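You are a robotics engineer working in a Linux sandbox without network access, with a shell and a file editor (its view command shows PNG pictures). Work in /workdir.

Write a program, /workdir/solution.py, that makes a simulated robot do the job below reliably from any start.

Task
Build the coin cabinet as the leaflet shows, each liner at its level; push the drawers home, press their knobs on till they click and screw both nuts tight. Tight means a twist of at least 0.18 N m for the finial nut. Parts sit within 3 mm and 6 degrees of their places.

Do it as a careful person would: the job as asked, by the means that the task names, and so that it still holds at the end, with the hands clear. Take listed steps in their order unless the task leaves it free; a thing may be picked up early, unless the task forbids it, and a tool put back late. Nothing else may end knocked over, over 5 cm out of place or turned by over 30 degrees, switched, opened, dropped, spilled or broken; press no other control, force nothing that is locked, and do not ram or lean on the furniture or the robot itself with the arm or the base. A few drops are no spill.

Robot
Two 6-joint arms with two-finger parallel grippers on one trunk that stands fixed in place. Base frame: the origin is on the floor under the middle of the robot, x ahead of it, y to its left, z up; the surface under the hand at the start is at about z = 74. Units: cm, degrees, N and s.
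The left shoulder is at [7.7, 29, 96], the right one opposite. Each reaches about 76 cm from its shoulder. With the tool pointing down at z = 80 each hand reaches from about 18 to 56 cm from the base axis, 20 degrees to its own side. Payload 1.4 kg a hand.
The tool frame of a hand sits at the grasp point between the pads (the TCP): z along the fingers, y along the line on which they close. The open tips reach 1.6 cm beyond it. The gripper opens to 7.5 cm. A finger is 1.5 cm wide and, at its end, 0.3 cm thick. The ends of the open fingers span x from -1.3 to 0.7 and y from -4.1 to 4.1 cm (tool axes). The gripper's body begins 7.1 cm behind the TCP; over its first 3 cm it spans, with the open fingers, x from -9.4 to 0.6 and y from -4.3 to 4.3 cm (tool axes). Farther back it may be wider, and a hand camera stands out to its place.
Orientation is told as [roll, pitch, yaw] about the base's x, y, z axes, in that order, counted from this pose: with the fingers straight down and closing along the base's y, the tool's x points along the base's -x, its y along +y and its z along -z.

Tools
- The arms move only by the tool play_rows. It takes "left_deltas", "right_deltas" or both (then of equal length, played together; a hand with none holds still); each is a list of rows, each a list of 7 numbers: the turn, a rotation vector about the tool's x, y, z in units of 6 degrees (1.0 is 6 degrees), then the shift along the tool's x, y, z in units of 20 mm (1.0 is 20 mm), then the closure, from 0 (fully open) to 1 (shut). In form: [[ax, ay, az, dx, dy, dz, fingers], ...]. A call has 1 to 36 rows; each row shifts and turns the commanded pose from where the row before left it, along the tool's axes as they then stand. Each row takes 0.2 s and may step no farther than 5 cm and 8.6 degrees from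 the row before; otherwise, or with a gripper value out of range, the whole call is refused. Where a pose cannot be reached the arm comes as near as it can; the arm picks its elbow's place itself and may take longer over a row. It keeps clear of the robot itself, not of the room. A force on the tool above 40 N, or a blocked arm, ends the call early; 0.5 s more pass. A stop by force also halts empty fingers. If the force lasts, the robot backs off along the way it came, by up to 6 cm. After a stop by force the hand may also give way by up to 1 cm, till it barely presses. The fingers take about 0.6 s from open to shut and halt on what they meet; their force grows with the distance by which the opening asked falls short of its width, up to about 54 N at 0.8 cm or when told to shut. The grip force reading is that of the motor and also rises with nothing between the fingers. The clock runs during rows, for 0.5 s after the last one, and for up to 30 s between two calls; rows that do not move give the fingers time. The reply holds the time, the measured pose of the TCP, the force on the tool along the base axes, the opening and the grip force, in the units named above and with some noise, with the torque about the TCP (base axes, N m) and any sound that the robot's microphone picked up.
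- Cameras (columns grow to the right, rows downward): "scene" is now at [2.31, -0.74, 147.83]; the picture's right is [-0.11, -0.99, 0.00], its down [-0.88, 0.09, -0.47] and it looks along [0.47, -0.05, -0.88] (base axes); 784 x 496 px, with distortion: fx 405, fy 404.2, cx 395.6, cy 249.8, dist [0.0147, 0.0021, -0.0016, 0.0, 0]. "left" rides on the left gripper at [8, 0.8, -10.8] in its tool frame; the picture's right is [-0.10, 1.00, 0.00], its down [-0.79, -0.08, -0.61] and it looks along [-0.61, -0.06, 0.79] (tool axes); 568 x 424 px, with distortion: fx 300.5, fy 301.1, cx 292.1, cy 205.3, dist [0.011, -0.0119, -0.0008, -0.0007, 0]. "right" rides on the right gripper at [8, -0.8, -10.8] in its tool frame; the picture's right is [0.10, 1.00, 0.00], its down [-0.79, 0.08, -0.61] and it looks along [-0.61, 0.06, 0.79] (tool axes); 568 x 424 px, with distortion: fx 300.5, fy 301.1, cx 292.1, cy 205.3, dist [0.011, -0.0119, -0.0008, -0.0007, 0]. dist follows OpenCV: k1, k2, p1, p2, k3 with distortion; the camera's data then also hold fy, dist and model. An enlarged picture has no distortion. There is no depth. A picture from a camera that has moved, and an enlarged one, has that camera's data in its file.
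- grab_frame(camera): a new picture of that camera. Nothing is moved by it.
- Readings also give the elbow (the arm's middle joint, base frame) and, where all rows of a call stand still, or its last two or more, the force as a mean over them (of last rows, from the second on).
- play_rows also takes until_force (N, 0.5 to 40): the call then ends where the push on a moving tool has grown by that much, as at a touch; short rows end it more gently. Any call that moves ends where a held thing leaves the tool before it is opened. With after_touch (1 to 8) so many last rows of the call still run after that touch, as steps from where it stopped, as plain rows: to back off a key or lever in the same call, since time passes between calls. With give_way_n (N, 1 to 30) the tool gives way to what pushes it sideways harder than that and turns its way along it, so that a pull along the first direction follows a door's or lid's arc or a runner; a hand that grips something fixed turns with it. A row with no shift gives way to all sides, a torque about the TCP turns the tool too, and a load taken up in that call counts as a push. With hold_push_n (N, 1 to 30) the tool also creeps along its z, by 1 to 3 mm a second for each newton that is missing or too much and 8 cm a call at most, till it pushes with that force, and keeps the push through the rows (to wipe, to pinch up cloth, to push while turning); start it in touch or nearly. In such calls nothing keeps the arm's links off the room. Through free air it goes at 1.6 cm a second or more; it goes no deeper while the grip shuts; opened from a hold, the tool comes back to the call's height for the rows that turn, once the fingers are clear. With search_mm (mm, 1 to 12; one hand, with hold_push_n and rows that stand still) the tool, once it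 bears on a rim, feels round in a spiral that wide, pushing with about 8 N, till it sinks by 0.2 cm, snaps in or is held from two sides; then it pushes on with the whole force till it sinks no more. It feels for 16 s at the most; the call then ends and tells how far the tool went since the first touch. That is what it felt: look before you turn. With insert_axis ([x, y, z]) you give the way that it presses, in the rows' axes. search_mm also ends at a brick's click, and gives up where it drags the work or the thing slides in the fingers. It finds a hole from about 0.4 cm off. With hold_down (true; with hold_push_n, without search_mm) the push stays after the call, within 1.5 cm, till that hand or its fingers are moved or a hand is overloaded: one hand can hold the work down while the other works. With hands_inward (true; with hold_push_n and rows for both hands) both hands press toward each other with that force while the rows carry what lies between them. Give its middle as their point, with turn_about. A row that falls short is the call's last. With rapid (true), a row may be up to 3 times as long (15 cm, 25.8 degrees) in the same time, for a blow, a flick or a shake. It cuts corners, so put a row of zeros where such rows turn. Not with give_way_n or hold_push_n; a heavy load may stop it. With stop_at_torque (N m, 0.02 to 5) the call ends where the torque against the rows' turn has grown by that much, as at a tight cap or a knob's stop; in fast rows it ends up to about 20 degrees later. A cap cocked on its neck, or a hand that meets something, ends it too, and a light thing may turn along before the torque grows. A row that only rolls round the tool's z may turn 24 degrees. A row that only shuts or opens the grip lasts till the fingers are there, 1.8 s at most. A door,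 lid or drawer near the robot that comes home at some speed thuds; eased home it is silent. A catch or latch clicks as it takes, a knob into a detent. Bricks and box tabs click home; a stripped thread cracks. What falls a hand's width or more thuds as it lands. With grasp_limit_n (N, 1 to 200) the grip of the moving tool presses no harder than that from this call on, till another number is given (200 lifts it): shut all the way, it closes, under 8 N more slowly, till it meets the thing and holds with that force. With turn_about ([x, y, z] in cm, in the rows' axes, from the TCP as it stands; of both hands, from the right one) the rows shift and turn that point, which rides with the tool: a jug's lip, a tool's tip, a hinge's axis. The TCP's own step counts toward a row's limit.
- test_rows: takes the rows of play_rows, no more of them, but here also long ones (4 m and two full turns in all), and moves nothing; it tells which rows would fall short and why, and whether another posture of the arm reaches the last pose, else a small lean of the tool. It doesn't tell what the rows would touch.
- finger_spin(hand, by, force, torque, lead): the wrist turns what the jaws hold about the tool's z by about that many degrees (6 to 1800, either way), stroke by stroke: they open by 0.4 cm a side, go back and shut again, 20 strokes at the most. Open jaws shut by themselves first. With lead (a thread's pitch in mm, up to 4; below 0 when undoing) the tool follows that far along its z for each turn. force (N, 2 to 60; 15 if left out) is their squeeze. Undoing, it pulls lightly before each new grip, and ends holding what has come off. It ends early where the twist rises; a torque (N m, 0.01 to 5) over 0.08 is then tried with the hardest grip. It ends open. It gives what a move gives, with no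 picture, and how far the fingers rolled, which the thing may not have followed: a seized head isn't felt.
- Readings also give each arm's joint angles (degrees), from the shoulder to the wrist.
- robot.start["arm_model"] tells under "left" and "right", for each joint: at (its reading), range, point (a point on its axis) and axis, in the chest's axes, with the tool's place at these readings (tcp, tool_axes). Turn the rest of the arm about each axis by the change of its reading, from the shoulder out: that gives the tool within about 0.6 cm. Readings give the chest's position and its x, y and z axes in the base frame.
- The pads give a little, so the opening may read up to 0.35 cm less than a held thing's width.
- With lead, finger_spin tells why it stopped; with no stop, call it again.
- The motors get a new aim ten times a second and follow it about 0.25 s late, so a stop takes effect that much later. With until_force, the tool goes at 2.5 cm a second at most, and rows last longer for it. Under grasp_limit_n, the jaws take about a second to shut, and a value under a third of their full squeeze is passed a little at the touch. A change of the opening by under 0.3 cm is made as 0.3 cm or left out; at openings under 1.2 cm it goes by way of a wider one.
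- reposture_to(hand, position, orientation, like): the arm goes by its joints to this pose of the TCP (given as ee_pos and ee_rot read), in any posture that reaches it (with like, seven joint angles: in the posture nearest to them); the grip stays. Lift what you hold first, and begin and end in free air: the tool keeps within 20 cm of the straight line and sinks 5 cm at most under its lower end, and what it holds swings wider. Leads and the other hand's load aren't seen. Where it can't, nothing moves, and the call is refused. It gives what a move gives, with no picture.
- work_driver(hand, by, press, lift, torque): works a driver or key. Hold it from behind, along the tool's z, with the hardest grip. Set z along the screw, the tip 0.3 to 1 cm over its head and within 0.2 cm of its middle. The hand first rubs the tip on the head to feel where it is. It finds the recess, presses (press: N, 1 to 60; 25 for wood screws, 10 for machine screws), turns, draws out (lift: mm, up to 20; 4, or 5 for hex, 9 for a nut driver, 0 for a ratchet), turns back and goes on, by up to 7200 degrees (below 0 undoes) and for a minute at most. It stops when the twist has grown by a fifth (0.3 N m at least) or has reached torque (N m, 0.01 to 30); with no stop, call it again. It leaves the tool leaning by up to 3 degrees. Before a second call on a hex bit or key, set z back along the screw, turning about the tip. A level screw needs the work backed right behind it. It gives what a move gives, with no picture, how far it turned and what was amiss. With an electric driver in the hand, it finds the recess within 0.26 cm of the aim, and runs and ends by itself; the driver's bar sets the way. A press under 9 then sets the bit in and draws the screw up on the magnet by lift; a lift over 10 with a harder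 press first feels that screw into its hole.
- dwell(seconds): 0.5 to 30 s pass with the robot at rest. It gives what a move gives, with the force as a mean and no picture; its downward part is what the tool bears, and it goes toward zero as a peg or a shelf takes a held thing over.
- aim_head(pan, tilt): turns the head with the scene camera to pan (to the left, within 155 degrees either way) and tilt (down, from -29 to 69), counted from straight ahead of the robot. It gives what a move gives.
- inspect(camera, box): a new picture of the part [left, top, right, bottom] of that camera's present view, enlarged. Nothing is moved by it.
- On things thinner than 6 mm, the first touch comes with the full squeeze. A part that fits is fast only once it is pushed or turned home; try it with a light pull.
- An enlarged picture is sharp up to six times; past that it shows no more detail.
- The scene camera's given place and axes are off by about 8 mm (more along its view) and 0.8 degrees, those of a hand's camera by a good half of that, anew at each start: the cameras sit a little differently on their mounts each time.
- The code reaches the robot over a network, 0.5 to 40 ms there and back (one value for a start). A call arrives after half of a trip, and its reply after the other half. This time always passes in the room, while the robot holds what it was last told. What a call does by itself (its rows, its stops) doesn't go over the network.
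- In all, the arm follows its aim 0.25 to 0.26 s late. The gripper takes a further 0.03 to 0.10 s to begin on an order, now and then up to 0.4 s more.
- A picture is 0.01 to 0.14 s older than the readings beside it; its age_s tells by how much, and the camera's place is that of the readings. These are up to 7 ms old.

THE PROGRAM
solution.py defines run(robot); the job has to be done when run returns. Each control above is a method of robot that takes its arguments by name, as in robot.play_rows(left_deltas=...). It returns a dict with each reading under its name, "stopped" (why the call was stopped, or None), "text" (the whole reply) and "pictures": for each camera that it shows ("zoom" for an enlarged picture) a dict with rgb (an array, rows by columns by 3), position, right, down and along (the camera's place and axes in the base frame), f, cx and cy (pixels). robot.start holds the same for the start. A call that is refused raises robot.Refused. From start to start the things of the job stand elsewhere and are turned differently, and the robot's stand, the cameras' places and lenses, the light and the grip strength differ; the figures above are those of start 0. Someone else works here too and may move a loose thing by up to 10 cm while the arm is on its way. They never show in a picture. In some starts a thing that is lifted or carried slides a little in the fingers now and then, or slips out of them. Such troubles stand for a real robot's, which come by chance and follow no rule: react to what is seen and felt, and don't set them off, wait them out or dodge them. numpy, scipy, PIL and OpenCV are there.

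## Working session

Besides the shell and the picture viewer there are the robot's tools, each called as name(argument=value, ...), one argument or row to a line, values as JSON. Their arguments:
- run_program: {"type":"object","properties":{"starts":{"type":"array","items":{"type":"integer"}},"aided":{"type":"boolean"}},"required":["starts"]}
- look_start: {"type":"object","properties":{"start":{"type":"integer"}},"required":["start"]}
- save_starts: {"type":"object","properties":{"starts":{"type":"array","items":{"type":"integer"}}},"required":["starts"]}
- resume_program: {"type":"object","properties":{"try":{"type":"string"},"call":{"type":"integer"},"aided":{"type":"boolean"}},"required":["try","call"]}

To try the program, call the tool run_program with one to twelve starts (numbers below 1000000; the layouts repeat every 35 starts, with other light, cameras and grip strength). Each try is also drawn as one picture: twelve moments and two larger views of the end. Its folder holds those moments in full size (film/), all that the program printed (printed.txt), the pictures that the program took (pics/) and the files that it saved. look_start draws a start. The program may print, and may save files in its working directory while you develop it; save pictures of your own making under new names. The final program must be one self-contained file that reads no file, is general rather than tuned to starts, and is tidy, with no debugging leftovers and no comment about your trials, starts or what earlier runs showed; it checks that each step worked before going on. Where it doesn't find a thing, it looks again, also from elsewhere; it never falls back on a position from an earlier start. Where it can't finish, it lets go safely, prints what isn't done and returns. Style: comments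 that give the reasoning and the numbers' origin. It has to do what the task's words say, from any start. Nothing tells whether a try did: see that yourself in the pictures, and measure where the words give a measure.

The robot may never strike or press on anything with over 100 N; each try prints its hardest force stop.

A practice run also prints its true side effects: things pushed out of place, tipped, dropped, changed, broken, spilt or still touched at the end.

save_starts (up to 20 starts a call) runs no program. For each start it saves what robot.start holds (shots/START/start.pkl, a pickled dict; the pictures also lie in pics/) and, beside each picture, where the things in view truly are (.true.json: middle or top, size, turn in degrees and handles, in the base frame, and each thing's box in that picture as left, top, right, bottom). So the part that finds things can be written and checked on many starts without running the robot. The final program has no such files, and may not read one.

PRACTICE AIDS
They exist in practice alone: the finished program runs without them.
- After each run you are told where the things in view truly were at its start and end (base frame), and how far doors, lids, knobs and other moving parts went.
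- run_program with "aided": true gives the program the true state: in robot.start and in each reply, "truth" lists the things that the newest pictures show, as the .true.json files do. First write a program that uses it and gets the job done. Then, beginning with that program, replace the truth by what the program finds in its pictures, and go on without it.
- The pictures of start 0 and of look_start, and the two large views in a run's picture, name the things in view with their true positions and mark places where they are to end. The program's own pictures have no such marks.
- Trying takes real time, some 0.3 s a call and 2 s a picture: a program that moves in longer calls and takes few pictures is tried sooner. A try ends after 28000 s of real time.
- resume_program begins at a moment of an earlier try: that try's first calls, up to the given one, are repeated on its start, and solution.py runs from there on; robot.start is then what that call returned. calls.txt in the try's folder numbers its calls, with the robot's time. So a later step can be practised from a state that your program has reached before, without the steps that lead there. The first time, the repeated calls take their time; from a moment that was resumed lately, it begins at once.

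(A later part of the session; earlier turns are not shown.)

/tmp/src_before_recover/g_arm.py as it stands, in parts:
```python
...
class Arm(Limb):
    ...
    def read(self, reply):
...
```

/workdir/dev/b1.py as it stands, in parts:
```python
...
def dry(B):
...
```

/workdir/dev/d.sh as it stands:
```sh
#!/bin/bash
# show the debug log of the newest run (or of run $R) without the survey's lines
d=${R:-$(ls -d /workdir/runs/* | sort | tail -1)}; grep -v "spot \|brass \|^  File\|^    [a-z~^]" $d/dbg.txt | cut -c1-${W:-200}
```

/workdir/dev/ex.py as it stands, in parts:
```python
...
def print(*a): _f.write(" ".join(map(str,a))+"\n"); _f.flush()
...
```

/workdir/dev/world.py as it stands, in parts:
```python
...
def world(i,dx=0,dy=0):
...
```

```bash
cd /workdir; sed -n 291,520p src/j_hands.py
```

```text
            log(' watch', arm.name, 'from', eyes[k] - point, 'sine %.2f' % sine[k], [round(shown(eyes[k], m), 2) for m in marks])  #DBG
            if self.travel(arm, q[k], must=False):
                return True
        return False

    def nose(self, part, seat, twin):
        """The corners of the end that goes in first, in the part's frame."""
        return part.shape.corners[np.argsort(part.shape.corners @ (twin[:3, :3].T @ seat.out))[:4]]

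    def see_held(self, arms, seat, points):
        """Measure the held part against its hosts, with a close look at these points of it. Returns whether it was seen."""
        self.check_grip(arms[0])
        part = arms[0].held
        around = at(part.world, corners(points.min(0) - 2, points.max(0) + 2))
        return (self.look(arms, {**seat.hosts, part: IN_HAND}, around, around if isinstance(part.shape, Turned) else None)
                or self.measure(arms, {**{host: 9 * doubt for host, doubt in seat.hosts.items()}, part: SLID}))

    def line_up(self, arms, seat, twin, within):
        """Hold the part just clear of its seat and square to it, by sight."""
        arm, part = arms[0], arms[0].held
        for _ in range(4):
            # A part can be set down by feel alone.
            if not self.see_held(arms, seat, self.nose(part, seat, twin)) and seat.gates:
                raise Trouble(f'the {part.name} or its place is not seen')
            goal, points = seat.pose(seat.hover, twin) @ inv(part.T), at(part.T, self.nose(part, seat, twin))
            miss = arm.miss(goal, points)
            log('  line up: miss %.2f' % miss, gap(part.world, seat.pose(seat.hover, twin)) * (1, 1, 1, 57, 57, 57))  #DBG
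            arm.settle(goal, points, within, 3)
            if miss < 3 * within:
                break

    def astray(self, arm, seat, twin):
        """How far the held part's nose lies beside its way in, at the worst corner."""
        part = arm.held
        return arm.miss(seat.pose(seat.depth(part), twin) @ inv(part.T), at(part.T, self.nose(part, seat, twin)))

    def step(self, arm, seat, twin, stride, steer):
        """Move the held part in by the stride and take out the share steer of its sideways error."""
        part = arm.held
        now = seat.depth(part)
        here, *ahead = arm.reach([seat.pose(d, twin) @ inv(part.T) for d in spaced(now, now - stride, 1)])
        arm.play(arm.paced(arm.aim + ahead - here + steer * (here - arm.q), 4))
        log('   step %.2f -> %.2f astray %.2f' % (stride, seat.depth(part), self.astray(arm, seat, twin)), gap(inv(seat.where()) @ part.world, inv(seat.where()) @ seat.pose(seat.depth(part), twin)) * (1, 1, 1, 57, 57, 57), 'lag', (arm.aim - arm.q).round(1), 'F', arm.force)  #DBG
        self.check_grip(arm)
        return now - seat.depth(part)

    def feed(self, arm, seat, twin, depth, stride, steer, patience):
        """Move the held part in to the depth. Returns False if something stops it.

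        patience is by how many cm the part may fall behind its steps; 0.1 cm is 2 to 3 N downward.
        Sideways the arm is softer, and both the steps and the patience grow with that.
        """
        owed, scale = 0.0, np.clip(arm.softness(seat.outward(), arm.tool.T[:3, 3]) / 0.1, 1, 3)
        while (left := seat.depth(arm.held) - depth) > 0.04:
            asked = min(stride * math.sqrt(scale), left + 0.02 + owed)
            owed = max(0, owed + asked - self.step(arm, seat, twin, asked, steer))
            if owed > patience * scale:
                return False
        return True

    def wiggle(self, arm, seat, twin, radius):
        """Rub the part round on what stops it, in three widening turns, until it sinks in."""
        part = arm.held
        now = seat.depth(part)
        nose = at(part.world, self.nose(part, seat, twin).mean(0))
        push = arm.lead(-2.5 * seat.outward(), nose)
        # The arm is stiff upward, so a level seat gets half the radius that way.
        sideways = seat.where()[:3, 1]
        across = np.cross(seat.outward(), sideways) * (1, 1, 0.5)
        for shares in np.linspace(0, 1, 36).reshape(3, 12):
            poses = []
            for share in shares:
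                angle, r = 6 * np.pi * share, radius * (0.4 + 0.6 * share)
                T = seat.where() @ pose(now * seat.out, rot(seat.out, 3 * r * math.sin(1.6 * angle))) @ twin @ inv(part.T)
                poses.append(shifted(T, r * (math.cos(angle) * across + math.sin(angle) * sideways)))
            # While the joints keep moving, their friction cancels out: the spiral needs no lead but the push.
            arm.play(arm.reach(poses) + push)
            log('   wiggle %.2f: %.2f' % (radius, seat.depth(part)), gap(inv(seat.where()) @ part.world, inv(seat.where()) @ seat.pose(seat.depth(part), twin)) * (1, 1, 1, 57, 57, 57), 'lag', (arm.aim - arm.q).round(1), 'F', arm.force)  #DBG
            if now - seat.depth(part) > 0.15:
                break
        arm.play(arm.paced([arm.reach(seat.pose(seat.depth(part), twin) @ inv(part.T)) + push], 4))

    def pass_gate(self, arm, seat, twin, gate, steer):
        """Ease the part through a place where it has to fit. Returns whether it went through."""
        beyond = max(gate - 0.6, gate / 2)
        for radius in (0.6, 0.9, 1.2, None):
            if self.feed(arm, seat, twin, beyond, 0.17, steer, 0.3 if radius == 0.6 else 0.4):
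                return True
            if radius:
                self.wiggle(arm, seat, twin, radius)
        return False

    def feed_in(self, arm, seat, stop):
        """Take the part from its hover through the gates and home. Returns whether it got there."""
        part, twin = arm.held, stop.twin
        first = max(seat.gates, default=0)
        # The joints take up their play on the way down; the last errors go just above the first gate.
        self.feed(arm, seat, twin, first + 0.3, 0.25, 0.7, 1.2)
        for _ in range(5 * bool(seat.gates)):
            if self.astray(arm, seat, twin) > 0.08 and seat.depth(part) > first + 0.05:
                self.step(arm, seat, twin, 0.02, 0.7)
        for gate in seat.gates:
            if gate < first and not self.feed(arm, seat, twin, gate + 0.25, 0.8, 0.2, 0.7):
                return False
            if not self.pass_gate(arm, seat, twin, gate, 0.3 if gate == first else 0):
                return False
        self.feed(arm, seat, twin, stop.short + 0.3, 0.8, 0.3 * bool(seat.sink), 0.7)
        # A part that goes all the way is fed on until it bears on its seat.
        self.feed(arm, seat, twin, stop.short or -0.6, 0.17, 0, 0.25)
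        if seat.depth(part) > stop.short + 0.3:
            return False
        if seat.sink:
            rest = seat.rest(seat.depth(part))
            self.feed(arm, Seat(lambda: rest), twin, 0, 0.25, 0, 0.6)
        return True

    def let_go(self, arm, host):
        part = arm.held
        arm.relax()
        part.attach(host)
        arm.held = None
        arm.open_to(self.best_opening(arm, part, arm.tool.T, arm.grip))
        arm.slide(drawn_back(arm.tool.T, arm.grip.back + 0.3))

    def looks_home(self, arms, seat, stop):
        """A host that slid away under the push would have felt the same as a part that went in."""
        part = arms[0].held
        self.see_held(arms, seat, part.shape.corners)
        log('  fed in: off %.2f' % seat.off(part, stop.short))  #DBG
        return seat.off(part, stop.short) < 0.55

    def put(self, arm, seat, stop, host, finish=None):
        """Carry the held part to its seat, feed it in and let go. finish() fastens it or checks on it before that."""
        part, twin, arms = arm.held, stop.twin, [arm]
        log('PUT', part.name, arm.name, seat.where()[:3, 3], stop.short)  #DBG
        self.travel(arm, arm.reach(seat.pose(seat.hover + 0.3, twin) @ inv(part.T)))
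        if seat.gates:
            way = [seat.pose(d, twin) @ inv(part.T) for d in spaced(seat.hover, stop.short, 5)]
            mouth = at(seat.pose(seat.gates[0], twin), self.nose(part, seat, twin).mean(0))
            if self.watch(arm.other, mouth, [part, *seat.hosts], list(arm.reach(way + [drawn_back(way[-1], arm.grip.back)]))):
                arms.append(arm.other)
        for _ in range(4):
            self.line_up(arms, seat, twin, 0.12 if seat.gates else 0.3)
            arm.heard = ''
            # After a stop by force the part is drawn out as after any other failure, if it is still held.
            with contextlib.suppress(Trouble):
                if self.feed_in(arm, seat, stop) and (finish is None or finish(arms, seat, stop)):
                    break
            self.check_grip(arm)
            arm.relax()
            arm.slide(shifted(arm.tool.T, seat.outward() * (seat.hover + 0.3 - seat.depth(part))), 4)
        else:
            raise Trouble(f'the {part.name} does not go in')
        self.let_go(arm, host)
        around = at(part.world, part.shape.corners)
        seen = self.look(arms, {**seat.hosts, part: spread(0.15, 1)}, around, around if isinstance(part.shape, Turned) else None)
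        log(' placed', part.name, seen, 'off %.2f' % seat.off(part, stop.short), gap(inv(seat.where()) @ part.world, inv(seat.where()) @ seat.pose(stop.short, twin)) * (1, 1, 1, 57, 57, 57))  #DBG
        if not (seen and seat.takes(part)):
            raise Trouble(f'the {part.name} is not seen in its place')

    def find_in_seat(self, part, seat, host):
        """Look for a part that was let go or lost near its seat. Returns whether it is home there.

        One that has stuck on its way in counts as loose again.
        """
        arm = min(self.arms, key=lambda a: np.linalg.norm(a.base - seat.where()[:3, 3]))
        part.found, part.parent = True, host
        part.move_to(seat.rest(0))
        arms = [arm] * self.watch(arm, part.middle, [part])
        around = at(part.world, part.shape.corners)
        self.look(arms, seat.hosts or {self.plinth: NUDGED}, around, around if isinstance(part.shape, Turned) else None)
        doubt = spread(0.15 + 0.4 * np.abs(host.world[:3, :3].T @ seat.outward()), 2)
        for depth in spaced(0, max(seat.gates), 1.2):
            part.move_to(seat.rest(depth))
            if self.measure(arms, {**seat.hosts, part: doubt}, SEEN):
                if seat.takes(part):
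                    return True
                part.way_out = seat.outward() * (seat.hover - seat.depth(part))
                part.attach(None)
                return False
        part.attach(None)
        part.found = False
        return False

    def push(self, body, point, seat, beyond, doubt, finish=None):
        """Push the body into its seat, and try to by beyond, with the fingertips at this point of its front.

        finish() may press on from there.
        """
        def see():
            if not self.look([arm], {**seat.hosts, body: doubt}, at(body.world, body.shape.corners)):
                raise Trouble(f'the {body.name} is not seen')

        # The room is judged with the body at home and the fingers a little short of it.
        now, way_out = body.world, seat.outward() * (seat.depth(body) + 1)
        body.move_to(seat.where())
        try:
            arm, grip = best_grip(self.arms, [Stop(seat.pose(0.4, pose(point)), way_out)], pokes(), self.obstacles())
        finally:
            body.move_to(now)
        poke = pose(point) @ grip.T
        self.park(arm.other)
        arm.heard = ''
        arm.open_to(0, grasp_limit_n=20)
        self.travel(arm, arm.reach(seat.pose(seat.depth(body) + 1.3, poke)))
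        see()
        arm.settle(seat.pose(seat.depth(body) + 0.6, poke), within=0.2, tries=2)
        arm.slide(seat.pose(0.3, poke), 3)
        arm.settle(seat.pose(-beyond, poke), within=0.08, tries=4)
        log(' pushed', gap(arm.tool.T, seat.pose(0, poke)) * (1, 1, 1, 57, 57, 57), arm.force)  #DBG
        if finish:
            finish(arm)
        arm.relax()
        arm.slide(seat.pose(2.5, poke))
        body.move_to(seat.where())
        see()
```

```bash
cd /workdir; cat src/k_job.py src/y_run.py; cat dev/prelude.py
```

```text
# ---------------------------------------------------------------------------
# The job, in the leaflet's order
# ---------------------------------------------------------------------------
SITE_X = 40.0       # here both hands reach over the cabinet, and also in front of its lowest drawer
PANEL_X = 51.0      # as far out as this the fingers still close square on a panel that faces the robot
DRAGGED = spread((0.6, 0.6, 0.005), (0.03, 0.03, 2))        # the doubt in a tray that was slid along
TIGHT = 0.3         # N m; 0.18 are asked for, and the pads slip on the knurl long before the thread could strip
SLIDING = spread((0.3, 0.08, 0.04), (0.3, 0.5, 0.7))        # the doubt in a drawer on its rails
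LOOSE_FIT = spread((0.08, 0.08, 0.03), (0.4, 0.4, 0.7))     # the play of a part in its seat


class Job(Hands):
    def prepare(self):
        for arm in self.arms:
            self.park(arm)
        self.turn_head(0, 58)
        self.survey(self.overview())
        log('missing', [p.name for p in self.parts if not p.found], self.order)  #DBG
        if self.order is None:
            raise Trouble('the leaflet could not be read')
        for arm, tray in zip(self.arms, self.trays.values()):
            self.get_bearings(arm, tray)
            self.park(arm)
        self.look_around(self.parts)

    def look_around(self, wanted):
        """Search for the wanted parts that the head does not find with the hands' cameras, which see behind things."""
        for x, y in itertools.product((-6, 18), (-14, 14, -40, 40)):
            point = at(self.between, (x, y, 0))
            arm = self.left if y > 0 else self.right
            if not all(part.found for part in wanted) and not arm.held and self.watch(arm, point, distances=(20, 26)):
                self.look([arm], {})
                overview = Overview([arm.view()])
                for part in wanted:
                    if not part.found and part.kind in FACES:
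                        self.search(part, overview)
                self.search_brass(overview)
                log('looked around', x, y, [p.name for p in self.parts if not p.found])  #DBG
                self.park(arm)

    def in_cabinet(self, T):
        return lambda: self.plinth.world @ T

    def site(self):
        """The cabinet's place: midway between the trays, facing the robot and clear of the leaflet."""
        T = self.between
        x = min(SITE_X, self.fixtures['leaflet'].T[0, 3] - 12.5)
        return flat_pose(*at(T, (x - T[0, 3], 0, 0))[:2], TABLE_Z, yaw_of(T))

    def clear(self, zone, but=()):
        """Set the loose parts aside that lie in the zone."""
        for part in self.parts:
            if part.found and part.parent is None and part is not self.plinth and part not in but:
                balls = skin(part, np.eye(4))
                if clearance(balls[None, :, :3], balls[:, 3], [zone])[0] < 0:
                    log('CLEAR', part.name)  #DBG
                    spots = self.spots(part, [Body('site', slab((-18, 8), both(9.5), (0, 15)), self.site())])
                    self.set_aside(part, spots)

    def set_plinth(self):
        site = self.site()
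        self.clear(Body('site', slab(both(7.3), both(9.2), (0, 15)), site))
        for _ in range(5):
            for arm in self.arms:
                self.park(arm)
            seen = self.orient_plinth()
            distance, angle = apart(self.plinth.T, site)[0], wrap(yaw_of(self.plinth.T) - yaw_of(site))
            log('plinth', seen, distance, angle)  #DBG
            if seen and distance < 1.5 and abs(angle) < 5:
                return
            if not seen and abs(angle) > 90:
                self.plinth.T = self.plinth.T @ flat_pose(0, 0, 0, 180)
            # More than a quarter turn would cross the hands, so a larger one is made in two goes.
            self.carry_plinth(site @ flat_pose(0, 0, 0, angle / 2 if seen and abs(angle) > 105 else 0), 12.5)
        raise Trouble('the plinth does not face the front')

    def turned_site(self):
        """The hand rolls by 118 degrees at most. For its camera to pass over the cabinet when it brings a
        knob, the front has to be turned by some 60 degrees from the line to the right shoulder."""
        T = shifted(self.site(), 1.5 * EX)
        x, y, _ = T[:3, 3] - self.right.base
        return flat_pose(*T[:3, 3], math.degrees(math.atan2(y, x)) - 63)

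    def turn_cabinet(self):
        site = self.turned_site()
        # The lowest drawer will need the room in front.
        zone = slab(both(7.6), both(9.5), (0, 15))
        zone.solid((-17, 0), both(6.3), (PLINTH_HEIGHT, 15))
        self.clear(Body('site', zone, site))
        for _ in range(2):
            distance, angle = apart(self.plinth.T, site)
            log('cabinet', distance, angle)  #DBG
            if distance < 2.5 and angle < 6:
                return
            for arm in self.arms:
                self.park(arm)
            self.carry_plinth(site, ROD_TIP - 0.6)

    def fit_part(self, part, seat, host, finish=None):
        # After a mishap the part may well be in its seat.
        if (part.parent is host or not part.found) and self.find_in_seat(part, seat, host):
            return
        if not part.found:
            for arm in self.arms:
                self.park(arm)
            self.survey(self.overview())
            self.look_around([part])
        if not part.found:
            raise Trouble(f'the {part.name} is not found')
        arm, stop = self.fetch(part, seat)
        self.put(arm, seat, stop, host, finish or self.looks_home)

    def fit_side(self, side, y):
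        seat = Seat(self.in_cabinet(pose((0, y, SIDE_FOOT))), {self.plinth: NUDGED},
                    (ROD_TIP - SIDE_FOOT, PLINTH_HEIGHT - SIDE_FOOT))
        self.fit_part(side, seat, self.plinth)

    def between_sides(self, x, z):
        """The pose at the height z of the cabinet, midway between the sides as they truly stand."""
        def where():
            left, right = (at(side.T, (x, 0, z - SIDE_FOOT)) for side in self.sides)
            return self.plinth.world @ flat_pose(*(left + right)[:2] / 2, z, math.degrees(math.atan2(right[0] - left[0], 2 * ROD_Y)))
        return where

    def carcass(self):
        return {self.plinth: NUDGED, **dict.fromkeys(self.sides, LOOSE_FIT)}

    def fit_back(self):
        mouth = self.between_sides(4.81, TOP_FOOT)
        drop = TOP_FOOT - PLINTH_HEIGHT
        self.fit_part(self.back, Seat(lambda: mouth() @ pose((0, 0, -drop)), self.carcass(), (drop, drop - 0.53)), self.plinth)

    def fit_liner(self, liner, drawer):
        self.fit_part(liner, Seat(lambda: drawer.world @ pose(LINER_SEAT), {drawer: NUDGED}, (DRAWER_WALL - LINER_SEAT[2],)), drawer)

    def fit_drawer(self, drawer, level):
        # It goes in half a centimetre high, to clear the rails' ends, and is let go where the hand has room.
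        shorts = (1.5, 2.5, 3.3) if level > PLINTH_HEIGHT else (1.5, 2.5, 3.5, 4.5)
        self.fit_part(drawer, Seat(self.between_sides(DRAWER_FRONT, level + 0.5), self.carcass(), (DRAWER_LENGTH,),
                                   -EX, shorts, sink=0.5), self.plinth)

    def push_home(self, drawer, level):
        """Push on the drawer's front, or on its knob, until it is flush with the sides."""
        seat = Seat(self.between_sides(DRAWER_FRONT, level), self.carcass(), out=-EX)
        knob = next((k for k in self.knobs if k.parent is drawer), None)
        for beyond in (0.1, 0.3, 0.6, None):
            log('push home', seat.depth(drawer))  #DBG
            # 0.3 cm are allowed; the cameras are good to 0.1 cm.
            if seat.depth(drawer) < (0.2 if knob else 0.14) and (knob is None or knob.clicked):
                return
            if beyond is None:
                raise Trouble(f'{drawer.name} does not go home' if knob is None or knob.clicked else f'{knob.name} does not click')
            point = at(knob.T, KNOB_LENGTH * EZ) if knob else (0, 0, KNOB_HOLE)
            finish = (lambda arm: self.press(arm, knob, seat)) if knob and not knob.clicked else None
            self.push(drawer, point, seat, beyond, SLIDING, finish)

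    def choose(self, parts, i, seat):
        """Of alike parts, bring the one that is easiest to get to the seat to the place i in their list."""
        scores = {}
        for k in range(i, len(parts)):
            if parts[i].found and parts[i].parent is None and parts[k].found and max(scores.values(), default=-9) < -2:
                move = self.plan(parts[k], seat.stops(parts[k].kind), lambda: self.spots(parts[k]))
                scores[k] = move.score if move else -np.inf
        k = max(scores, key=scores.get, default=i)
        log('choose', scores)  #DBG
        parts[i], parts[k] = parts[k], parts[i]
        return parts[i]

    def fit_knob(self, i):
        def finish(arms, seat, stop):
            # With its pin in the hole a knob would draw the drawer out. So it is let go, clicked or not.
            self.press(arms[0], knob, seat)
            return True

        drawer = self.drawers[i]
        seat = Seat(lambda: drawer.world @ pose((0, 0, KNOB_HOLE), rot(EY, -90)),
                    {self.plinth: NUDGED, drawer: LOOSE_FIT}, (PIN_LENGTH,), air=0.6)
        knob = self.choose(self.knobs, i, seat)
        if not knob.clicked:
            self.fit_part(knob, seat, drawer, finish)
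        self.push_home(drawer, DRAWER_LEVELS[i])

    def press(self, arm, knob, seat):
        """Press on the knob harder and harder, until it snaps in or the cabinet gives way."""
        point, start = knob.middle, arm.tool.T
        for force in range(4, 25, 2):
            if 'snap' in arm.heard or apart(arm.tool.T, start)[0] > 1.0:
                break
            # The cabinet would tip at about 0.6 N m; pressing down as well, 12 cm from its rear edge, keeps it standing.
            down = max(0, force * (point[2] - TABLE_Z) - 60) / 12
            arm.play(arm.paced([arm.q + arm.lead(-force * seat.outward() - down * EZ, point)], 3))
            log('  press', force, gap(inv(seat.where()) @ arm.tool.T, inv(seat.where()) @ start) * (1, 1, 1, 57, 57, 57), arm.force, arm.heard)  #DBG
        knob.clicked = 'snap' in arm.heard

    def fit_top(self):
        self.fit_part(self.top, Seat(self.in_cabinet(pose((0, 0, TOP_FOOT))), {self.plinth: NUDGED}, (ROD_TIP - TOP_FOOT,)),
                      self.plinth)

    def fit_nut(self, i, y):
        rest = TOP_FOOT + TOP_THICKNESS + NUT_RUN
        seat = Seat(self.in_cabinet(pose((0, y, rest))), {self.plinth: NUDGED, self.top: LOOSE_FIT}, (ROD_TIP - rest,), air=0.7)
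        self.fit_part(self.choose(self.nuts, i, seat), seat, self.plinth)

    def longest_stroke(self, nut):
        """By how many degrees the nut can be turned in one stroke at most, and the arm and the grip that begin it."""
        strokes = []
        for arm, T in itertools.product(self.arms, spinners()):
            poses = np.array([flat_pose(0, 0, 0, -angle) @ T for angle in range(0, 720, 6)])
            q, slack = arm.backward(nut.world @ poses)
            good = (slack > 4) & (arm.room(q, self.obstacles(nut), NUT_WIDTH + 1.8, wary=False) > 0.2)
            good[1:] &= np.abs(np.diff(q, axis=0)).max(1) < 20
            strokes += [(6 * good[k:].argmin() - 6, arm, Grip(poses[k], NUT_WIDTH, 0, 3.3)) for k in range(60)]
        return max(strokes, key=lambda stroke: stroke[0])

    def screw_tight(self, nut):
        """Run the nut down with a light grip until it bears, then tighten it slowly with the hardest."""
        def hold(angle):
            return nut.world @ flat_pose(0, 0, -NUT_PITCH * angle / 360, -angle) @ grip.T

        span, arm, grip = self.longest_stroke(nut)
        log('SCREW', arm.name, span)  #DBG
        if span < 45:
            raise Trouble(f'no hand can turn the {nut.name}')
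        self.park(arm.other)
        self.close_on(arm, nut, grip, lambda: hold(0), 20)
        home, bears = TOP_FOOT + TOP_THICKNESS, False
        for _ in range(int(NUT_RUN / NUT_PITCH * 360 / span) + 8):
            angles = spaced(0, min(span, 70), 2) if bears else spaced(0, span, 8)
            felt = arm.twist(arm.reach([hold(angle) for angle in angles]), TIGHT if bears else TIGHT / 2)
            turned = wrap(-yaw_of(arm.tool.T @ inv(hold(0))) - 120) + 120
            log('  stroke', round(turned), felt, arm.torque, gap(arm.tool.T, hold(turned))[:3], arm.opening, 'z %.2f' % (nut.T[2, 3] - home))  #DBG
            arm.open_to(NUT_WIDTH + 1.6)
            nut.T[2, 3] = home if felt else max(home, nut.T[2, 3] - NUT_PITCH * turned / 360)
            if bears and felt:
                break
            bears = felt
            arm.play(arm.reach([hold(angle) for angle in spaced(turned, 0, 8)]))
            # Each grip pulls the soft arm's aim a little aside, which would add up.
            arm.aim = arm.q
            arm.settle(hold(0), within=0.1, tries=4)
            self.pinch(arm, nut, grip, 200 if bears else 20)
        else:
            raise Trouble(f'the {nut.name} does not get tight')
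        arm.slide(drawn_back(arm.tool.T, grip.back))
        around = at(nut.world, nut.shape.corners)
        seen = self.look([arm], {self.top: LOOSE_FIT, nut: spread((0.03, 0.03, 0.3), 0.3)}, around, around)
        log('  nut', seen, nut.T[:3, 3] - (0, 0, home))  #DBG
        if not seen or nut.T[2, 3] > home + 0.4:
            raise Trouble(f'the {nut.name} is not down on the top')

    def fit_board(self):
        seat = Seat(lambda: self.top.world @ pose((4.78, 0, 0.3)), {self.plinth: NUDGED, self.top: LOOSE_FIT}, (TOP_THICKNESS - 0.3,))
        self.fit_part(self.board, seat, self.top)

    @contextlib.contextmanager
    def loaded(self, tray):
        """Within this block, what stands on the tray moves with it."""
        riders = [p for p in self.parts if p.found and p.parent is None
                  and np.all(np.abs(at(inv(tray.T), p.middle)[:2]) < tray.shape.hi[0, :2])]
        for part in riders:
            part.attach(tray)
        try:
            yield
        finally:
            for part in riders:
                part.attach(None)

    def draw_near(self, tray, panel):
        """The fingers cannot close square on a panel at the far end of the reach, and askew it would jam
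        in its slot. So its tray is first drawn nearer, by the panel."""
        for _ in range(3):
            distance = panel.T[0, 3] - PANEL_X
            log('DRAW', distance)  #DBG
            if distance < 1.5 or abs(at(inv(tray.T), panel.middle)[0] - 15.2) > 1:
                return
            # The soft arm stays about a centimetre behind.
            pull = -(distance + 1) * tray.T[:3, 0]
            arm, grip = best_grip(self.arms, [Stop(panel.T, pull)], hooks(panel.kind), self.obstacles(panel))
            self.park(arm.other)
            self.close_on(arm, panel, grip, lambda: panel.T @ grip.T, 12)
            before = arm.tool.T[:3, 3]
            arm.slide(shifted(arm.tool.T, pull), 2.5)
            arm.relax()
            with self.loaded(tray):
                tray.T = shifted(tray.T, (arm.tool.T[:3, 3] - before) * (1, 1, 0))
                arm.open_to(grip.width + 2)
                arm.slide(drawn_back(arm.tool.T, 3.5))
                if not self.look([arm], {tray: DRAGGED}, at(tray.T, tray.shape.corners)):
                    raise Trouble(f'the {tray.name} is not seen')

    def put_back(self, tray):
        """Push a tray that was drawn near back to its place, by the holder of the panel."""
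        point = (14.38, 0, 2.3) if tray.kind == 'left tray' else (14.3, -5.6, 1.4)
        for _ in range(3):
            distance = (self.homes[tray] - tray.T)[:3, 3] @ tray.T[:3, 0]
            log('tray off', gap(tray.T, self.homes[tray]) * (1, 1, 1, 57, 57, 57))  #DBG
            if distance < 1.5:
                return
            home = tray.T @ pose((distance, 0, 0))
            with self.loaded(tray):
                self.push(tray, point, Seat(lambda: home, out=-EX), 0, DRAGGED)

    def steps(self):
        steps = [('survey', self.prepare), ('plinth', self.set_plinth),
                 ('draw left', lambda: self.draw_near(self.trays['left tray'], self.back)),
                 ('left side', lambda: self.fit_side(self.sides[0], ROD_Y)),
                 ('right side', lambda: self.fit_side(self.sides[1], -ROD_Y)),
                 ('back', self.fit_back), ('left tray', lambda: self.put_back(self.trays['left tray'])),
                 ('turn', self.turn_cabinet)]
        for i, (drawer, level) in enumerate(zip(self.drawers, DRAWER_LEVELS)):
            steps += [(f'liner {i + 1}', lambda i=i, d=drawer: self.fit_liner(self.liners[self.order[i]], d)),
                      (f'drawer {i + 1}', lambda d=drawer, z=level: self.fit_drawer(d, z)),
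                      (f'push {i + 1}', lambda d=drawer, z=level: self.push_home(d, z))]
        steps += [(f'knob {i + 1}', lambda i=i: self.fit_knob(i)) for i in range(4)]
        tray = self.trays['right tray']
        steps += [('top', self.fit_top), ('draw right', lambda: self.draw_near(tray, self.board))]
        for i, y in enumerate(both(ROD_Y)):
            steps += [(f'nut {i + 1}', lambda i=i, y=y: self.fit_nut(i, y)),
                      (f'screw {i + 1}', lambda i=i: self.screw_tight(self.nuts[i]))]
        steps += [('board', self.fit_board), ('right tray', lambda: self.put_back(tray)), ('check', self.check_drawers)]
        return steps

    def check_drawers(self):
        """The work on the cabinet may have shaken a drawer out."""
        for arm in self.arms:
            self.park(arm)
        front = at(self.plinth.T, corners((DRAWER_FRONT - 2, -7, 0), (DRAWER_FRONT, 7, TOP_FOOT)))
        arms = [self.right] * self.watch(self.right, front.mean(0), self.drawers, distances=(11, 16))
        if not self.look(arms, {**self.carcass(), **dict.fromkeys(self.drawers, SLIDING)}, front):
            raise Trouble('the drawers are not seen')
        for drawer, level in zip(self.drawers, DRAWER_LEVELS):
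            self.push_home(drawer, level)

    def stand_by(self, arm):
        """Take a hand out of the head's view. What it holds stays upright."""
        if not arm.held:
            # The fingers may still be round something.
            arm.open_to(min(FULL_OPENING, arm.opening + 1.4))
            if arm.room(arm.q[None], self.obstacles(), arm.opening, wary=False)[0] < 1:
                with contextlib.suppress(Trouble):
                    arm.slide(drawn_back(arm.tool.T, 3.3))
            return self.park(arm)
        q, slack = arm.backward(np.array([pose((x, arm.side * y, z), rot(EZ, yaw) @ arm.tool.T[:3, :3]) for x, y, z, yaw
                                          in itertools.product((24, 30, 36), (28, 36), (100, 105), range(0, 360, 20))]))
        for k in np.argsort(np.abs(q - arm.q) @ JOINT_REACH + 1000 * (slack < 3))[:3]:
            if slack[k] >= 3 and self.travel(arm, q[k], must=False):
                return None

    def unload(self, arm):
        """Set down what the hand holds, if there is a place for it."""
        if arm.held and (spot := self.best_stop(arm, self.spots(arm.held))):
            self.set_down(arm, spot)

    def recover(self, failures):
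        """Free the hands and take stock, since things may have slipped or been moved."""
        for arm in self.arms:
            arm.relax()
            if arm.held:
                with contextlib.suppress(Trouble):
                    self.check_grip(arm)
            # A fresh grip may do better, but the thin panels would not stand on their own.
            if failures > 1 and arm.held and arm.held.kind not in ('back', 'board'):
                self.unload(arm)
        for arm in sorted(self.arms, key=lambda a: a.held is not None):
            self.stand_by(arm)
        if self.between is not None:
            self.survey(self.overview())

    def attempt(self, name, step):
        """Try a step up to five times. Returns whether it was done."""
        for failures in range(5):
            try:
                if failures:
                    self.recover(failures)
                step()
                return True
            except (Trouble, self.robot.Refused, ValueError) as trouble:
                print(f'{name}: {trouble}')
                log('TROUBLE', name, trouble, '' if isinstance(trouble, Trouble) else traceback.format_exc())  #DBG
        return False

    def finish(self):
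        """Leave the hands empty and clear, and the trays in their places."""
        for action, things in ((self.unload, self.arms), (self.put_back, self.homes), (self.stand_by, self.arms)):
            for thing in things:
                with contextlib.suppress(Trouble, self.robot.Refused):
                    action(thing)
def run(robot):
    job, resume = dev_job(robot)
    for name, step in job.steps():
        if resume and name != resume:
            continue
        resume = None
        checkpoint(job, name)
        if name == STOP:
            return
        try:
            if not job.attempt(name, step):
                print('not done:', name)
                break
        except Exception:
            log(traceback.format_exc())
            print('failed at', name, traceback.format_exc()[-200:])
            return
    else:
        print('all done')
    checkpoint(job, 'end')
    job.finish()
import os, traceback, glob, copy
np.set_printoptions(precision=2, suppress=True, linewidth=200)
_log = open('dbg.txt', 'w'); _t0 = time.time(); _snaps = [0]
def log(*a):
    _log.write(' '.join(map(str, a)) + '\n'); _log.flush()
def _draw(view, bodies, blockers):
    im = view.rgb[..., ::-1].copy(); im[view.usable == 0] = im[view.usable == 0] // 4 * 3 + np.uint8([40, 0, 0])
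    for b in bodies:
        t = Trace(view, b, blockers, 4)
        if not t.count: continue
        way, w = t.match(1.0)
        for p, a, c in zip(t.pixels, way, w):
            cv2.circle(im, tuple(int(v) for v in np.rint(p * 16)), 12, (0, 255, 0) if abs(a) < 1.2 and c > 0.15 else (255, 0, 255), -1, cv2.LINE_AA, 4)
    return im
def snap(views, seen, things):
    _snaps[0] += 1
    if SNAPS:
        os.makedirs('s', exist_ok=True)
        ims = [_draw(v, seen, things) for v in views]; h = max(i.shape[0] for i in ims)
        cv2.imwrite('s/%03d.jpg' % _snaps[0], np.hstack([np.pad(i, ((0, h - i.shape[0]), (0, 0), (0, 0))) for i in ims]), [1, 88])
    return '#%d c%d' % (_snaps[0], _R.calls)
class Counted:
    def __init__(s, robot): s.r = robot; s.calls = 0; s.start = robot.start; s.Refused = robot.Refused; s.last = None
    def __getattr__(s, name):
        f = getattr(s.r, name)
        def call(**k):
            out = f(**k); s.calls += 1
            if name not in ('grab_frame', 'inspect'):
                s.last = out
                extra = {n: v for n, v in out.items() if n not in s.start and not n.endswith('mean force') and n not in ('truth',) and 'joints allow' not in n}
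                if out['stopped'] or extra: log('      REPLY', name, out['stopped'], extra)
            return out
        return call
class _P(pickle.Pickler):
    def persistent_id(s, o):
        if isinstance(o, Counted): return 'robot'
        for k, v in SHAPES.items():
            if o is v: return 'shape ' + k
        if isinstance(o, Body) or isinstance(o, Shape) or isinstance(o, Limb) or isinstance(o, View) or isinstance(o, Bench): pass
    def reducer_override(s, o):
        if isinstance(o, type) and globals().get(o.__name__) is o and o.__module__ == __name__: return _cls, (o.__name__,)
        if isinstance(o, View): return _view, (cv2.imencode('.jpg', o.rgb, [1, 97])[1], cv2.imencode('.png', o.usable)[1]), {k: v for k, v in o.__dict__.items() if k not in ('rgb', 'tone', 'usable')}
        return NotImplemented
import types
_m = types.ModuleType('_devmod'); sys.modules['_devmod'] = _m
def _cls(name): return globals()[name]
_cls.__module__ = '_devmod'; _m._cls = _cls
def _view(rgb, usable):
    v = View.__new__(View); v.rgb = cv2.imdecode(rgb, 1); v.usable = cv2.imdecode(usable, 0)
    v.tone = np.log(cv2.GaussianBlur(v.rgb.astype(np.float32), (0, 0), 0.7) + 25.0); return v
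_view.__module__ = '_devmod'; _m._view = _view
def dump(job, *args):
    if SNAPS:
        os.makedirs('s', exist_ok=True); keep = job.grips; job.grips = None
        _P(open('s/%03d.pkl' % (_snaps[0] + 1), 'wb')).dump((job, args)); job.grips = keep
class _U(pickle.Unpickler):
    def persistent_load(s, k): return _R if k == 'robot' else SHAPES[k[6:]]
def checkpoint(job, name):
    keep = job.grips, getattr(job, 'views', None); job.grips = job.views = None
    _P(open('ck_%s.pkl' % name.replace(' ', '_'), 'wb')).dump((job, _R.calls))
    job.grips, job.views = keep
    log('=== CHECKPOINT', name, 'call', _R.calls, 'real %.0f' % (time.time() - _t0), 't', _R.last and _R.last['t'])
def dev_job(robot):
    global _R
    _R = Counted(robot)
    if not RESUME: return Job(_R), None
    job, _R.calls = _U(open(RESUME, 'rb')).load(); job.grips = grip_table()
    job.fixtures['wall'].shape = slab(both(70), (-60, -32), (0, 100))
    for a in job.arms: a.heard = ''
    if not hasattr(job, 'homes'):
        job.note_trays()
        for h, t in zip(job.holders, job.trays.values()): h.T, h.parent = np.eye(4), t
    return job, RESTEP or os.path.basename(RESUME)[3:-4].replace('_', ' ')
```

```bash
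cd /workdir; for s in 4 5 6; do echo "== $s"; R=runs/040_start$s W=175 dev/d.sh | grep -v "^travel\|   step\|^      [a-z]\|^ closed\|REPLY" | head -20; done; python3 - <<'E'
import sys; sys.path.insert(0,'dev')
print(open('dev/world.py').read())
print(open('dev/ck.py').read())
print(open('dev/dry.sh').read())
E
```

```text
== 4
=== CHECKPOINT survey call 0 real 3 t None
calibrated [ 0.    0.    0.41  0.01  0.42 -0.  ]
calibrated [ 0.   -0.    0.01  0.43  0.09  0.  ]
calibrated [-0.   -0.   -0.16  0.44 -0.1   0.  ]
missing [] ['green', 'red', 'blue', 'orange']
 look #1 c21 True [0.95] left [0.24 0.58 0.14 0.31 0.2  0.85] | 94 86 95 98 97 85 96
 look #2 c23 True [0.91] left [-0.27  0.06 -0.11  0.25  0.52  0.07] | 94 79 96 98 98 82 85
errors [ 0.43  0.46 -0.12  0.06 -0.25  0.16] [ 0.06 -0.09  0.1   0.63  0.33 -0.69  0.    0.02  0.05  0.21  0.14 -0.03]
TROUBLE survey the right arm cannot reach there 
missing [] ['green', 'red', 'blue', 'orange']
 look #3 c59 True [0.95] left [ 0.15 -0.03 -0.02 -0.03 -0.28  0.13] | 95 84 92 97 100 80 100
 look #4 c61 True [0.92] left [-0.2   0.06 -0.04  0.21  0.4   0.03] | 93 79 97 97 96 85 84
errors [ 0.48  0.52 -0.18  0.1  -0.35  0.11] [ 0.04 -0.13  0.16  0.67  0.33 -0.8   0.01  0.01  0.04  0.21  0.17 -0.02]
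TROUBLE survey the right arm cannot reach there 
missing [] ['green', 'red', 'blue', 'orange']
 look #5 c97 True [0.95] left [ 0.12 -0.01 -0.01 -0.02 -0.2  -0.03] | 97 85 95 97 100 81 100
 look #6 c99 True [0.92] left [-0.19  0.05 -0.01  0.15  0.36  0.05] | 94 78 97 97 99 84 88
errors [ 0.51  0.58 -0.19  0.08 -0.39  0.04] [ 0.01 -0.14  0.22  0.69  0.38 -0.9   0.01 -0.01  0.02  0.24  0.15 -0.01]
TROUBLE survey the right arm cannot reach there 
missing [] ['green', 'red', 'blue', 'orange']
== 5
=== CHECKPOINT survey call 0 real 1 t None
calibrated [-0.    0.    2.93  0.3   0.03  0.  ]
calibrated [-0.    0.    2.06  0.24 -0.28  0.  ]
calibrated [-0.    0.    1.94  0.24 -0.37  0.  ]
missing [] ['green', 'red', 'blue', 'orange']
TROUBLE survey the left arm cannot reach there 
missing [] ['green', 'red', 'blue', 'orange']
TROUBLE survey the left arm cannot reach there 
missing [] ['green', 'red', 'blue', 'orange']
TROUBLE survey the left arm cannot reach there 
missing [] ['green', 'red', 'blue', 'orange']
TROUBLE survey the left arm cannot reach there 
missing [] ['green', 'red', 'blue', 'orange']
TROUBLE survey the left arm cannot reach there 
=== CHECKPOINT end call 151 real 170 t 68.6
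tray off [0. 0. 0. 0. 0. 0.]
tray off [0. 0. 0. 0. 0. 0.]
== 6
=== CHECKPOINT survey call 0 real 1 t None
calibrated [ 0.    0.   -0.11 -0.01  0.85  0.  ]
calibrated [ 0.   -0.   -0.42  0.01  0.91  0.  ]
calibrated [ 0.    0.   -0.49 -0.01  0.84  0.  ]
missing [] ['green', 'red', 'blue', 'orange']
 look #1 c21 True [0.88] left [-0.49  0.69  0.53 -0.97  0.65  3.45] | 70 84 78 97 93 91 95
 look #2 c23 True [0.87] left [-0.15  0.12 -0.16  0.16  0.15 -0.13] | 88 72 86 93 90 82 100
errors [ 0.08  1.12 -0.12  0.03 -0.58  0.36] [ 0.14 -0.24  0.12  1.47 -1.23 -2.67  0.01  0.03  0.05  0.05  0.11  0.04]
TROUBLE survey the right arm cannot reach there 
missing [] ['green', 'red', 'blue', 'orange']
 look #3 c59 True [0.9] left [ 0.1   0.01 -0.18 -0.37 -0.15 -0.05] | 74 76 91 98 96 94 95
 look #4 c61 True [0.88] left [-0.15  0.06 -0.    0.3   0.25  0.07] | 90 73 93 93 88 82 100
errors [-0.03  0.98 -0.05  0.08 -0.42  0.6 ] [ 0.24 -0.17  0.12  1.24 -1.36 -2.29  0.01  0.02  0.04  0.13  0.16  0.  ]
TROUBLE survey the right arm cannot reach there 
missing [] ['green', 'red', 'blue', 'orange']
 look #5 c97 True [0.91] left [ 0.1  -0.02 -0.1  -0.25 -0.18 -0.01] | 72 88 92 98 92 96 97
 look #6 c99 True [0.87] left [-0.13  0.06  0.03  0.24  0.19 -0.04] | 72 90 93 93 88 81 100
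errors [-0.1   0.91  0.02  0.13 -0.33  0.7 ] [ 0.28 -0.13  0.13  1.08 -1.43 -2.11  0.   -0.02  0.02  0.15  0.15  0.07]
TROUBLE survey the right arm cannot reach there 
missing [] ['green', 'red', 'blue', 'orange']
exec(open('/workdir/dev/lib.py').read())
def world(i,dx=0,dy=0):
    r=type('R',(),{})(); r.start=pickle.load(open(f'shots/{i}/start.pkl','rb')); B=(Job if 'Job' in globals() else Bench)(r)
    L=pickle.load(open(f'v/lay{i}.pkl','rb'))
    for p in B.parts+list(B.trays.values()): p.found,p.T=L[p.name]; p.T=shifted(p.T,(dx,dy,0))
    B.fixtures['wall']=Body('wall', slab(both(70), (-60, -32), (0, 100)),shifted(L['wall'][1],(dx,dy,0)))
    B.fixtures['leaflet']=Body('leaflet', slab((-0.8, 8), both(SHEET[0] / 2 + 1), (0, SHEET[1] + 1)),shifted(L['leaflet'][1],(dx,dy,0)))
    for a in B.arms: a.q=a.aim=np.array([10*a.side,-30,95,80,0,0.]); a.tool.T=a.forward(a.q)[1]
    B.note_trays()
    B.order=['green','red','blue','orange']
    return B

# offline: load a checkpoint.  usage: exec(open('dev/ck.py').read()); J=load('runs/..../ck_x.pkl')
import glob,os,sys
exec(open('/workdir/src/0_head.py').read())
RESUME='';STOP='';SNAPS=0
os.makedirs('/tmp/ck',exist_ok=True); os.chdir('/tmp/ck')
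exec(open('/workdir/dev/prelude.py').read()); os.chdir('/workdir')
for f in sorted(glob.glob('/workdir/src/[a-z]*.py')): exec(compile(open(f).read(),f,'exec'))
def log(*a): print(*a)
class _R: calls=0
def load(p):
    job,_=_U(open(p,'rb')).load(); job.grips=grip_table(); return job
def look(p):
    job,(arms,views,focus)=_U(open(p,'rb')).load(); return job,arms,views,focus
def show(views,bodies,things,sc=1,name='a'):
    ims=[_draw(v,bodies,things) for v in views]; h=max(i.shape[0] for i in ims)
    cv2.imwrite(f'/workdir/v/{name}.jpg',cv2.resize(np.hstack([np.pad(i,((0,h-i.shape[0]),(0,0),(0,0))) for i in ims]),None,fx=sc,fy=sc,interpolation=cv2.INTER_AREA),[1,92])
D=np.array((1,1,1,57.3,57.3,57.3))

#!/bin/bash
cd /workdir; a=(); b=(); for i in "$@"; do if ((i%2)); then a+=($i); else b+=($i); fi; done
export OMP_NUM_THREADS=1 OPENBLAS_NUM_THREADS=1
python3 dev/b1.py ${a[@]} > v/o1.txt 2>&1 & python3 dev/b1.py ${b[@]} > v/o2.txt 2>&1; wait; cat v/o1.txt v/o2.txt | sort -n
```

```bash
cd /workdir; R=runs/040_start1 W=175 dev/d.sh | grep -v "^travel\|   step\|^      [a-z]\|^ closed" | sed -n '/CHECKPOINT drawer 1/,$p' | head -70; grep CHECKPOINT runs/040_start3/dbg.txt
```

```text
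=== CHECKPOINT drawer 1 call 401 real 429 t 497.4
TAKE drawer 1 left score -0.9 tcp [ 0.4  -1.82  2.9 ] z [ 0.   -0.5  -0.87] x [ 0.    0.87 -0.5 ] to [31.83  2.53 76.17] -21
 look #37 c406 True [0.97] left [ 0.01  0.03 -0.03  0.05 -0.1  -0.02] 
 at grip, miss [ 0.03  0.03  0.05  0.19 -0.11  0.11] opening 2.59
PUT drawer 1 left [35.99  0.93 76.18] 4.5
 watch right from [-10.48 -20.28   2.07] sine 0.96 [np.float64(0.38), np.float64(0.62), np.float64(0.38), np.float64(0.22)]
 look #38 c417 True [0.91] left [ 0.06  0.15 -0.05  0.21 -0.14  0.21] right [ 0.04 -0.09 -0.06  0.    0.21 -0.37] 
  line up: miss 0.42 [-0.39  0.12 -0.01 -0.19  0.13  0.18]
 look #39 c421 True [0.92] left [-0.04 -0.03  0.01 -0.06 -0.   -0.19] right [ 0.03  0.01  0.01 -0.01 -0.05  0.05] 
  line up: miss 0.20 [-0.15 -0.16 -0.   -0.44 -0.08  0.23]
 look #40 c440 True [0.9, 0.83, 0.89] left [ 0.14  0.03  0.06  0.23 -0.27  0.25] right [ 0.    0.   -0.   -0.06 -0.1   0.06] 
  fed in: off 0.36
 look #41 c446 True [0.93] left [-0.07  0.   -0.06  0.14 -0.01 -0.17] right [ 0.02  0.01 -0.01 -0.04 -0.02  0.02] 
 placed drawer 1 True off 0.27 [ 0.02 -0.05 -0.34  0.71 -0.14  0.73]
=== CHECKPOINT push 1 call 446 real 475 t 548.1
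push home 4.476551164175991
GRIP left -0.4606530639966832 [-1.7  -0.    0.57] z [ 0.71  0.   -0.71] x [-0.71  0.   -0.71]
      REPLY play_rows None {'left hand out of reach, approached as far as the arm can': "row 22 (row 22: the arm would meet the robot's body; short by 0.1 cm and 5.0 degrees)"
 look #42 c451 True [0.92] left [ 0.01  0.04 -0.08 -0.02  0.11 -0.03] 
      REPLY play_rows None {'left hand out of reach, approached as far as the arm can': "row 2 (row 2: the arm would meet the robot's body; short by 0.2 cm and 4.0 degrees)"}
      REPLY play_rows None {'left hand out of reach, approached as far as the arm can': "row 2 (row 2: the arm would meet the robot's body; short by 0.3 cm and 4.0 degrees)"}
      REPLY play_rows None {'left hand out of reach, approached as far as the arm can': "row 2 (row 2: the arm would meet the robot's body; short by 0.4 cm and 4.0 degrees)"}
      REPLY play_rows None {'left hand out of reach, approached as far as the arm can': "row 2 (row 2: the arm would meet the robot's body; short by 0.4 cm and 1.0 degrees)"}
      REPLY play_rows None {'left hand out of reach, approached as far as the arm can': "row 1 (row 1: the arm would meet the robot's body; short by 0.4 cm and 1.0 degrees)"}
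      REPLY play_rows None {'left hand out of reach, approached as far as the arm can': "row 1 (row 1: the arm would meet the robot's body; short by 0.4 cm and 1.0 degrees)"}
      REPLY play_rows None {'left hand out of reach, approached as far as the arm can': "row 1 (row 1: the arm would meet the robot's body; short by 0.4 cm and 1.0 degrees)"}
      REPLY play_rows stopped in row 3 (left hand): the force on the tool passed its limit at 52 N (the readings are from after the stop); the commanded pose is now the measur
TROUBLE push 1 the left arm stopped in row 3 (left hand): the force on the tool passed its limit at 52 N (the readings are from after the stop); the commanded pose is now the 
      REPLY play_rows None {'stops so far': '1, the hardest at 52 N'}
      REPLY play_rows None {'stops so far': '1, the hardest at 52 N'}
      REPLY play_rows None {'stops so far': '1, the hardest at 52 N'}
      REPLY play_rows None {'left hand out of reach, approached as far as the arm can': "row 2 (row 2: the arm would meet the robot's body; short by 0.8 cm and 0.0 degrees)", 
      REPLY play_rows None {'left hand out of reach, approached as far as the arm can': "row 1 (row 1: the arm would meet the robot's body; short by 0.8 cm and 0.0 degrees)", 
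      REPLY play_rows None {'stops so far': '1, the hardest at 52 N'}
push home 4.457463118395193
GRIP left -0.4601586121886616 [-1.7  -0.    0.57] z [ 0.71  0.   -0.71] x [-0.71  0.   -0.71]
      REPLY play_rows None {'stops so far': '1, the hardest at 52 N'}
      REPLY play_rows None {'left hand out of reach, approached as far as the arm can': "row 1 (row 1: the arm would meet the robot's body; short by 0.8 cm and 2.0 degrees)", 
 look #43 c483 True [0.92, 0.8, 0.91] left [-0.08 -0.01 -0.07 -0.03  0.22 -0.2 ] 
      REPLY play_rows None {'left hand out of reach, approached as far as the arm can': "row 1 (row 1: the arm would meet the robot's body; short by 0.4 cm and 1.0 degrees)", 
      REPLY play_rows None {'left hand out of reach, approached as far as the arm can': "row 1 (row 1: the arm would meet the robot's body; short by 0.5 cm and 1.0 degrees)", 
      REPLY play_rows None {'left hand out of reach, approached as far as the arm can': "row 1 (row 1: the arm would meet the robot's body; short by 0.5 cm and 1.0 degrees)", 
      REPLY play_rows None {'stops so far': '1, the hardest at 52 N'}
      REPLY play_rows None {'stops so far': '1, the hardest at 52 N'}
      REPLY play_rows None {'stops so far': '1, the hardest at 52 N'}
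      REPLY play_rows None {'stops so far': '1, the hardest at 52 N'}
      REPLY play_rows None {'stops so far': '1, the hardest at 52 N'}
      REPLY play_rows None {'stops so far': '1, the hardest at 52 N'}
 pushed [ 0.2   0.07 -0.12 -0.33  0.49 -0.  ] [ 1.1 -1.6 -1.1]
      REPLY play_rows stopped in row 4 (left hand): the force on the tool passed its limit at 54 N (the readings are from after the stop); the commanded pose is now the measur
TROUBLE push 1 the left arm stopped in row 4 (left hand): the force on the tool passed its limit at 54 N (the readings are from after the stop); the commanded pose is now the 
      REPLY play_rows None {'stops so far': '2, the hardest at 54 N'}
      REPLY play_rows None {'stops so far': '2, the hardest at 54 N'}
      REPLY play_rows None {'stops so far': '2, the hardest at 54 N'}
      REPLY play_rows None {'stops so far': '2, the hardest at 54 N'}
      REPLY play_rows None {'stops so far': '2, the hardest at 54 N'}
      REPLY play_rows None {'stops so far': '2, the hardest at 54 N'}
push home 3.6744639817600415
GRIP left -0.45771448765684514 [-1.7  -0.    0.57] z [ 0.71  0.   -0.71] x [-0.71  0.   -0.71]
      REPLY play_rows None {'stops so far': '2, the hardest at 54 N'}
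      REPLY play_rows None {'left hand out of reach, approached as far as the arm can': "row 16 (row 16: the arm would meet the robot's body; short by 1.2 cm and 1.0 degrees)"
 look #44 c516 False [0.66, 0.63, 0.62] left [-0.   -0.05 -0.12 -0.04  0.15 -0.36] 
TROUBLE push 1 the drawer 1 is not seen 
      REPLY play_rows None {'stops so far': '2, the hardest at 54 N'}
      REPLY play_rows None {'stops so far': '2, the hardest at 54 N'}
      REPLY play_rows None {'stops so far': '2, the hardest at 54 N'}
      REPLY play_rows None {'stops so far': '2, the hardest at 54 N'}
      REPLY play_rows None {'stops so far': '2, the hardest at 54 N'}
push home 3.6744639817599634
GRIP left -0.457713996040307 [-1.7  -0.    0.57] z [ 0.71  0.   -0.71] x [-0.71  0.   -0.71]
=== CHECKPOINT survey call 0 real 1 t None
=== CHECKPOINT plinth call 29 real 66 t 40.1
=== CHECKPOINT draw left call 63 real 97 t 85.7
=== CHECKPOINT left side call 78 real 113 t 105.0
=== CHECKPOINT right side call 140 real 176 t 174.5
=== CHECKPOINT back call 206 real 234 t 249.7
=== CHECKPOINT left tray call 271 real 301 t 326.5
=== CHECKPOINT turn call 289 real 321 t 357.6
=== CHECKPOINT liner 1 call 322 real 356 t 399.5
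=== CHECKPOINT drawer 1 call 372 real 406 t 457.5
=== CHECKPOINT push 1 call 422 real 468 t 519.1
=== CHECKPOINT liner 2 call 440 real 493 t 550.9
=== CHECKPOINT drawer 2 call 489 real 534 t 607.2
=== CHECKPOINT push 2 call 543 real 594 t 677.7
=== CHECKPOINT liner 3 call 567 real 629 t 722.3
=== CHECKPOINT drawer 3 call 640 real 692 t 806.9
=== CHECKPOINT push 3 call 688 real 757 t 860.1
=== CHECKPOINT liner 4 call 717 real 797 t 912.9
=== CHECKPOINT drawer 4 call 845 real 920 t 1063.0
=== CHECKPOINT push 4 call 896 real 994 t 1125.7
=== CHECKPOINT knob 1 call 926 real 1021 t 1163.7
=== CHECKPOINT knob 2 call 1118 real 1199 t 1379.3
=== CHECKPOINT knob 3 call 1174 real 1279 t 1458.8
=== CHECKPOINT knob 4 call 1264 real 1385 t 1568.8
=== CHECKPOINT end call 1309 real 1455 t 1636.9
```

```bash
cd /workdir; ls runs/040_start1 runs/040_start1/film; grep -n "REPLY.*body" runs/0*/dbg.txt | cut -d: -f1 | uniq -c; grep -n "would meet\|out of reach" runs/040_start1/dbg.txt | head -3 | cut -c1-500
```

```text
runs/040_start1:
calls.txt
ck_back.pkl
ck_draw_left.pkl
ck_drawer_1.pkl
ck_end.pkl
ck_left_side.pkl
ck_left_tray.pkl
ck_liner_1.pkl
ck_plinth.pkl
ck_push_1.pkl
ck_right_side.pkl
ck_survey.pkl
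ck_turn.pkl
dbg.txt
film
film.png
pics
printed.txt
s
solution.py

runs/040_start1/film:
00_0s.png
01_23s.png
02_49s.png
03_90s.png
04_134s.png
05_166s.png
06_236s.png
07_292s.png
08_408s.png
09_562s.png
10_606s.png
11_666s.png
     18 runs/040_start1/dbg.txt
     16 runs/040_start2/dbg.txt
      5 runs/040_start3/dbg.txt
449:      REPLY play_rows None {'left hand out of reach, approached as far as the arm can': "row 22 (row 22: the arm would meet the robot's body; short by 0.1 cm and 5.0 degrees)"}
456:      REPLY play_rows None {'left hand out of reach, approached as far as the arm can': "row 2 (row 2: the arm would meet the robot's body; short by 0.2 cm and 4.0 degrees)"}
457:      REPLY play_rows None {'left hand out of reach, approached as far as the arm can': "row 2 (row 2: the arm would meet the robot's body; short by 0.3 cm and 4.0 degrees)"}
```

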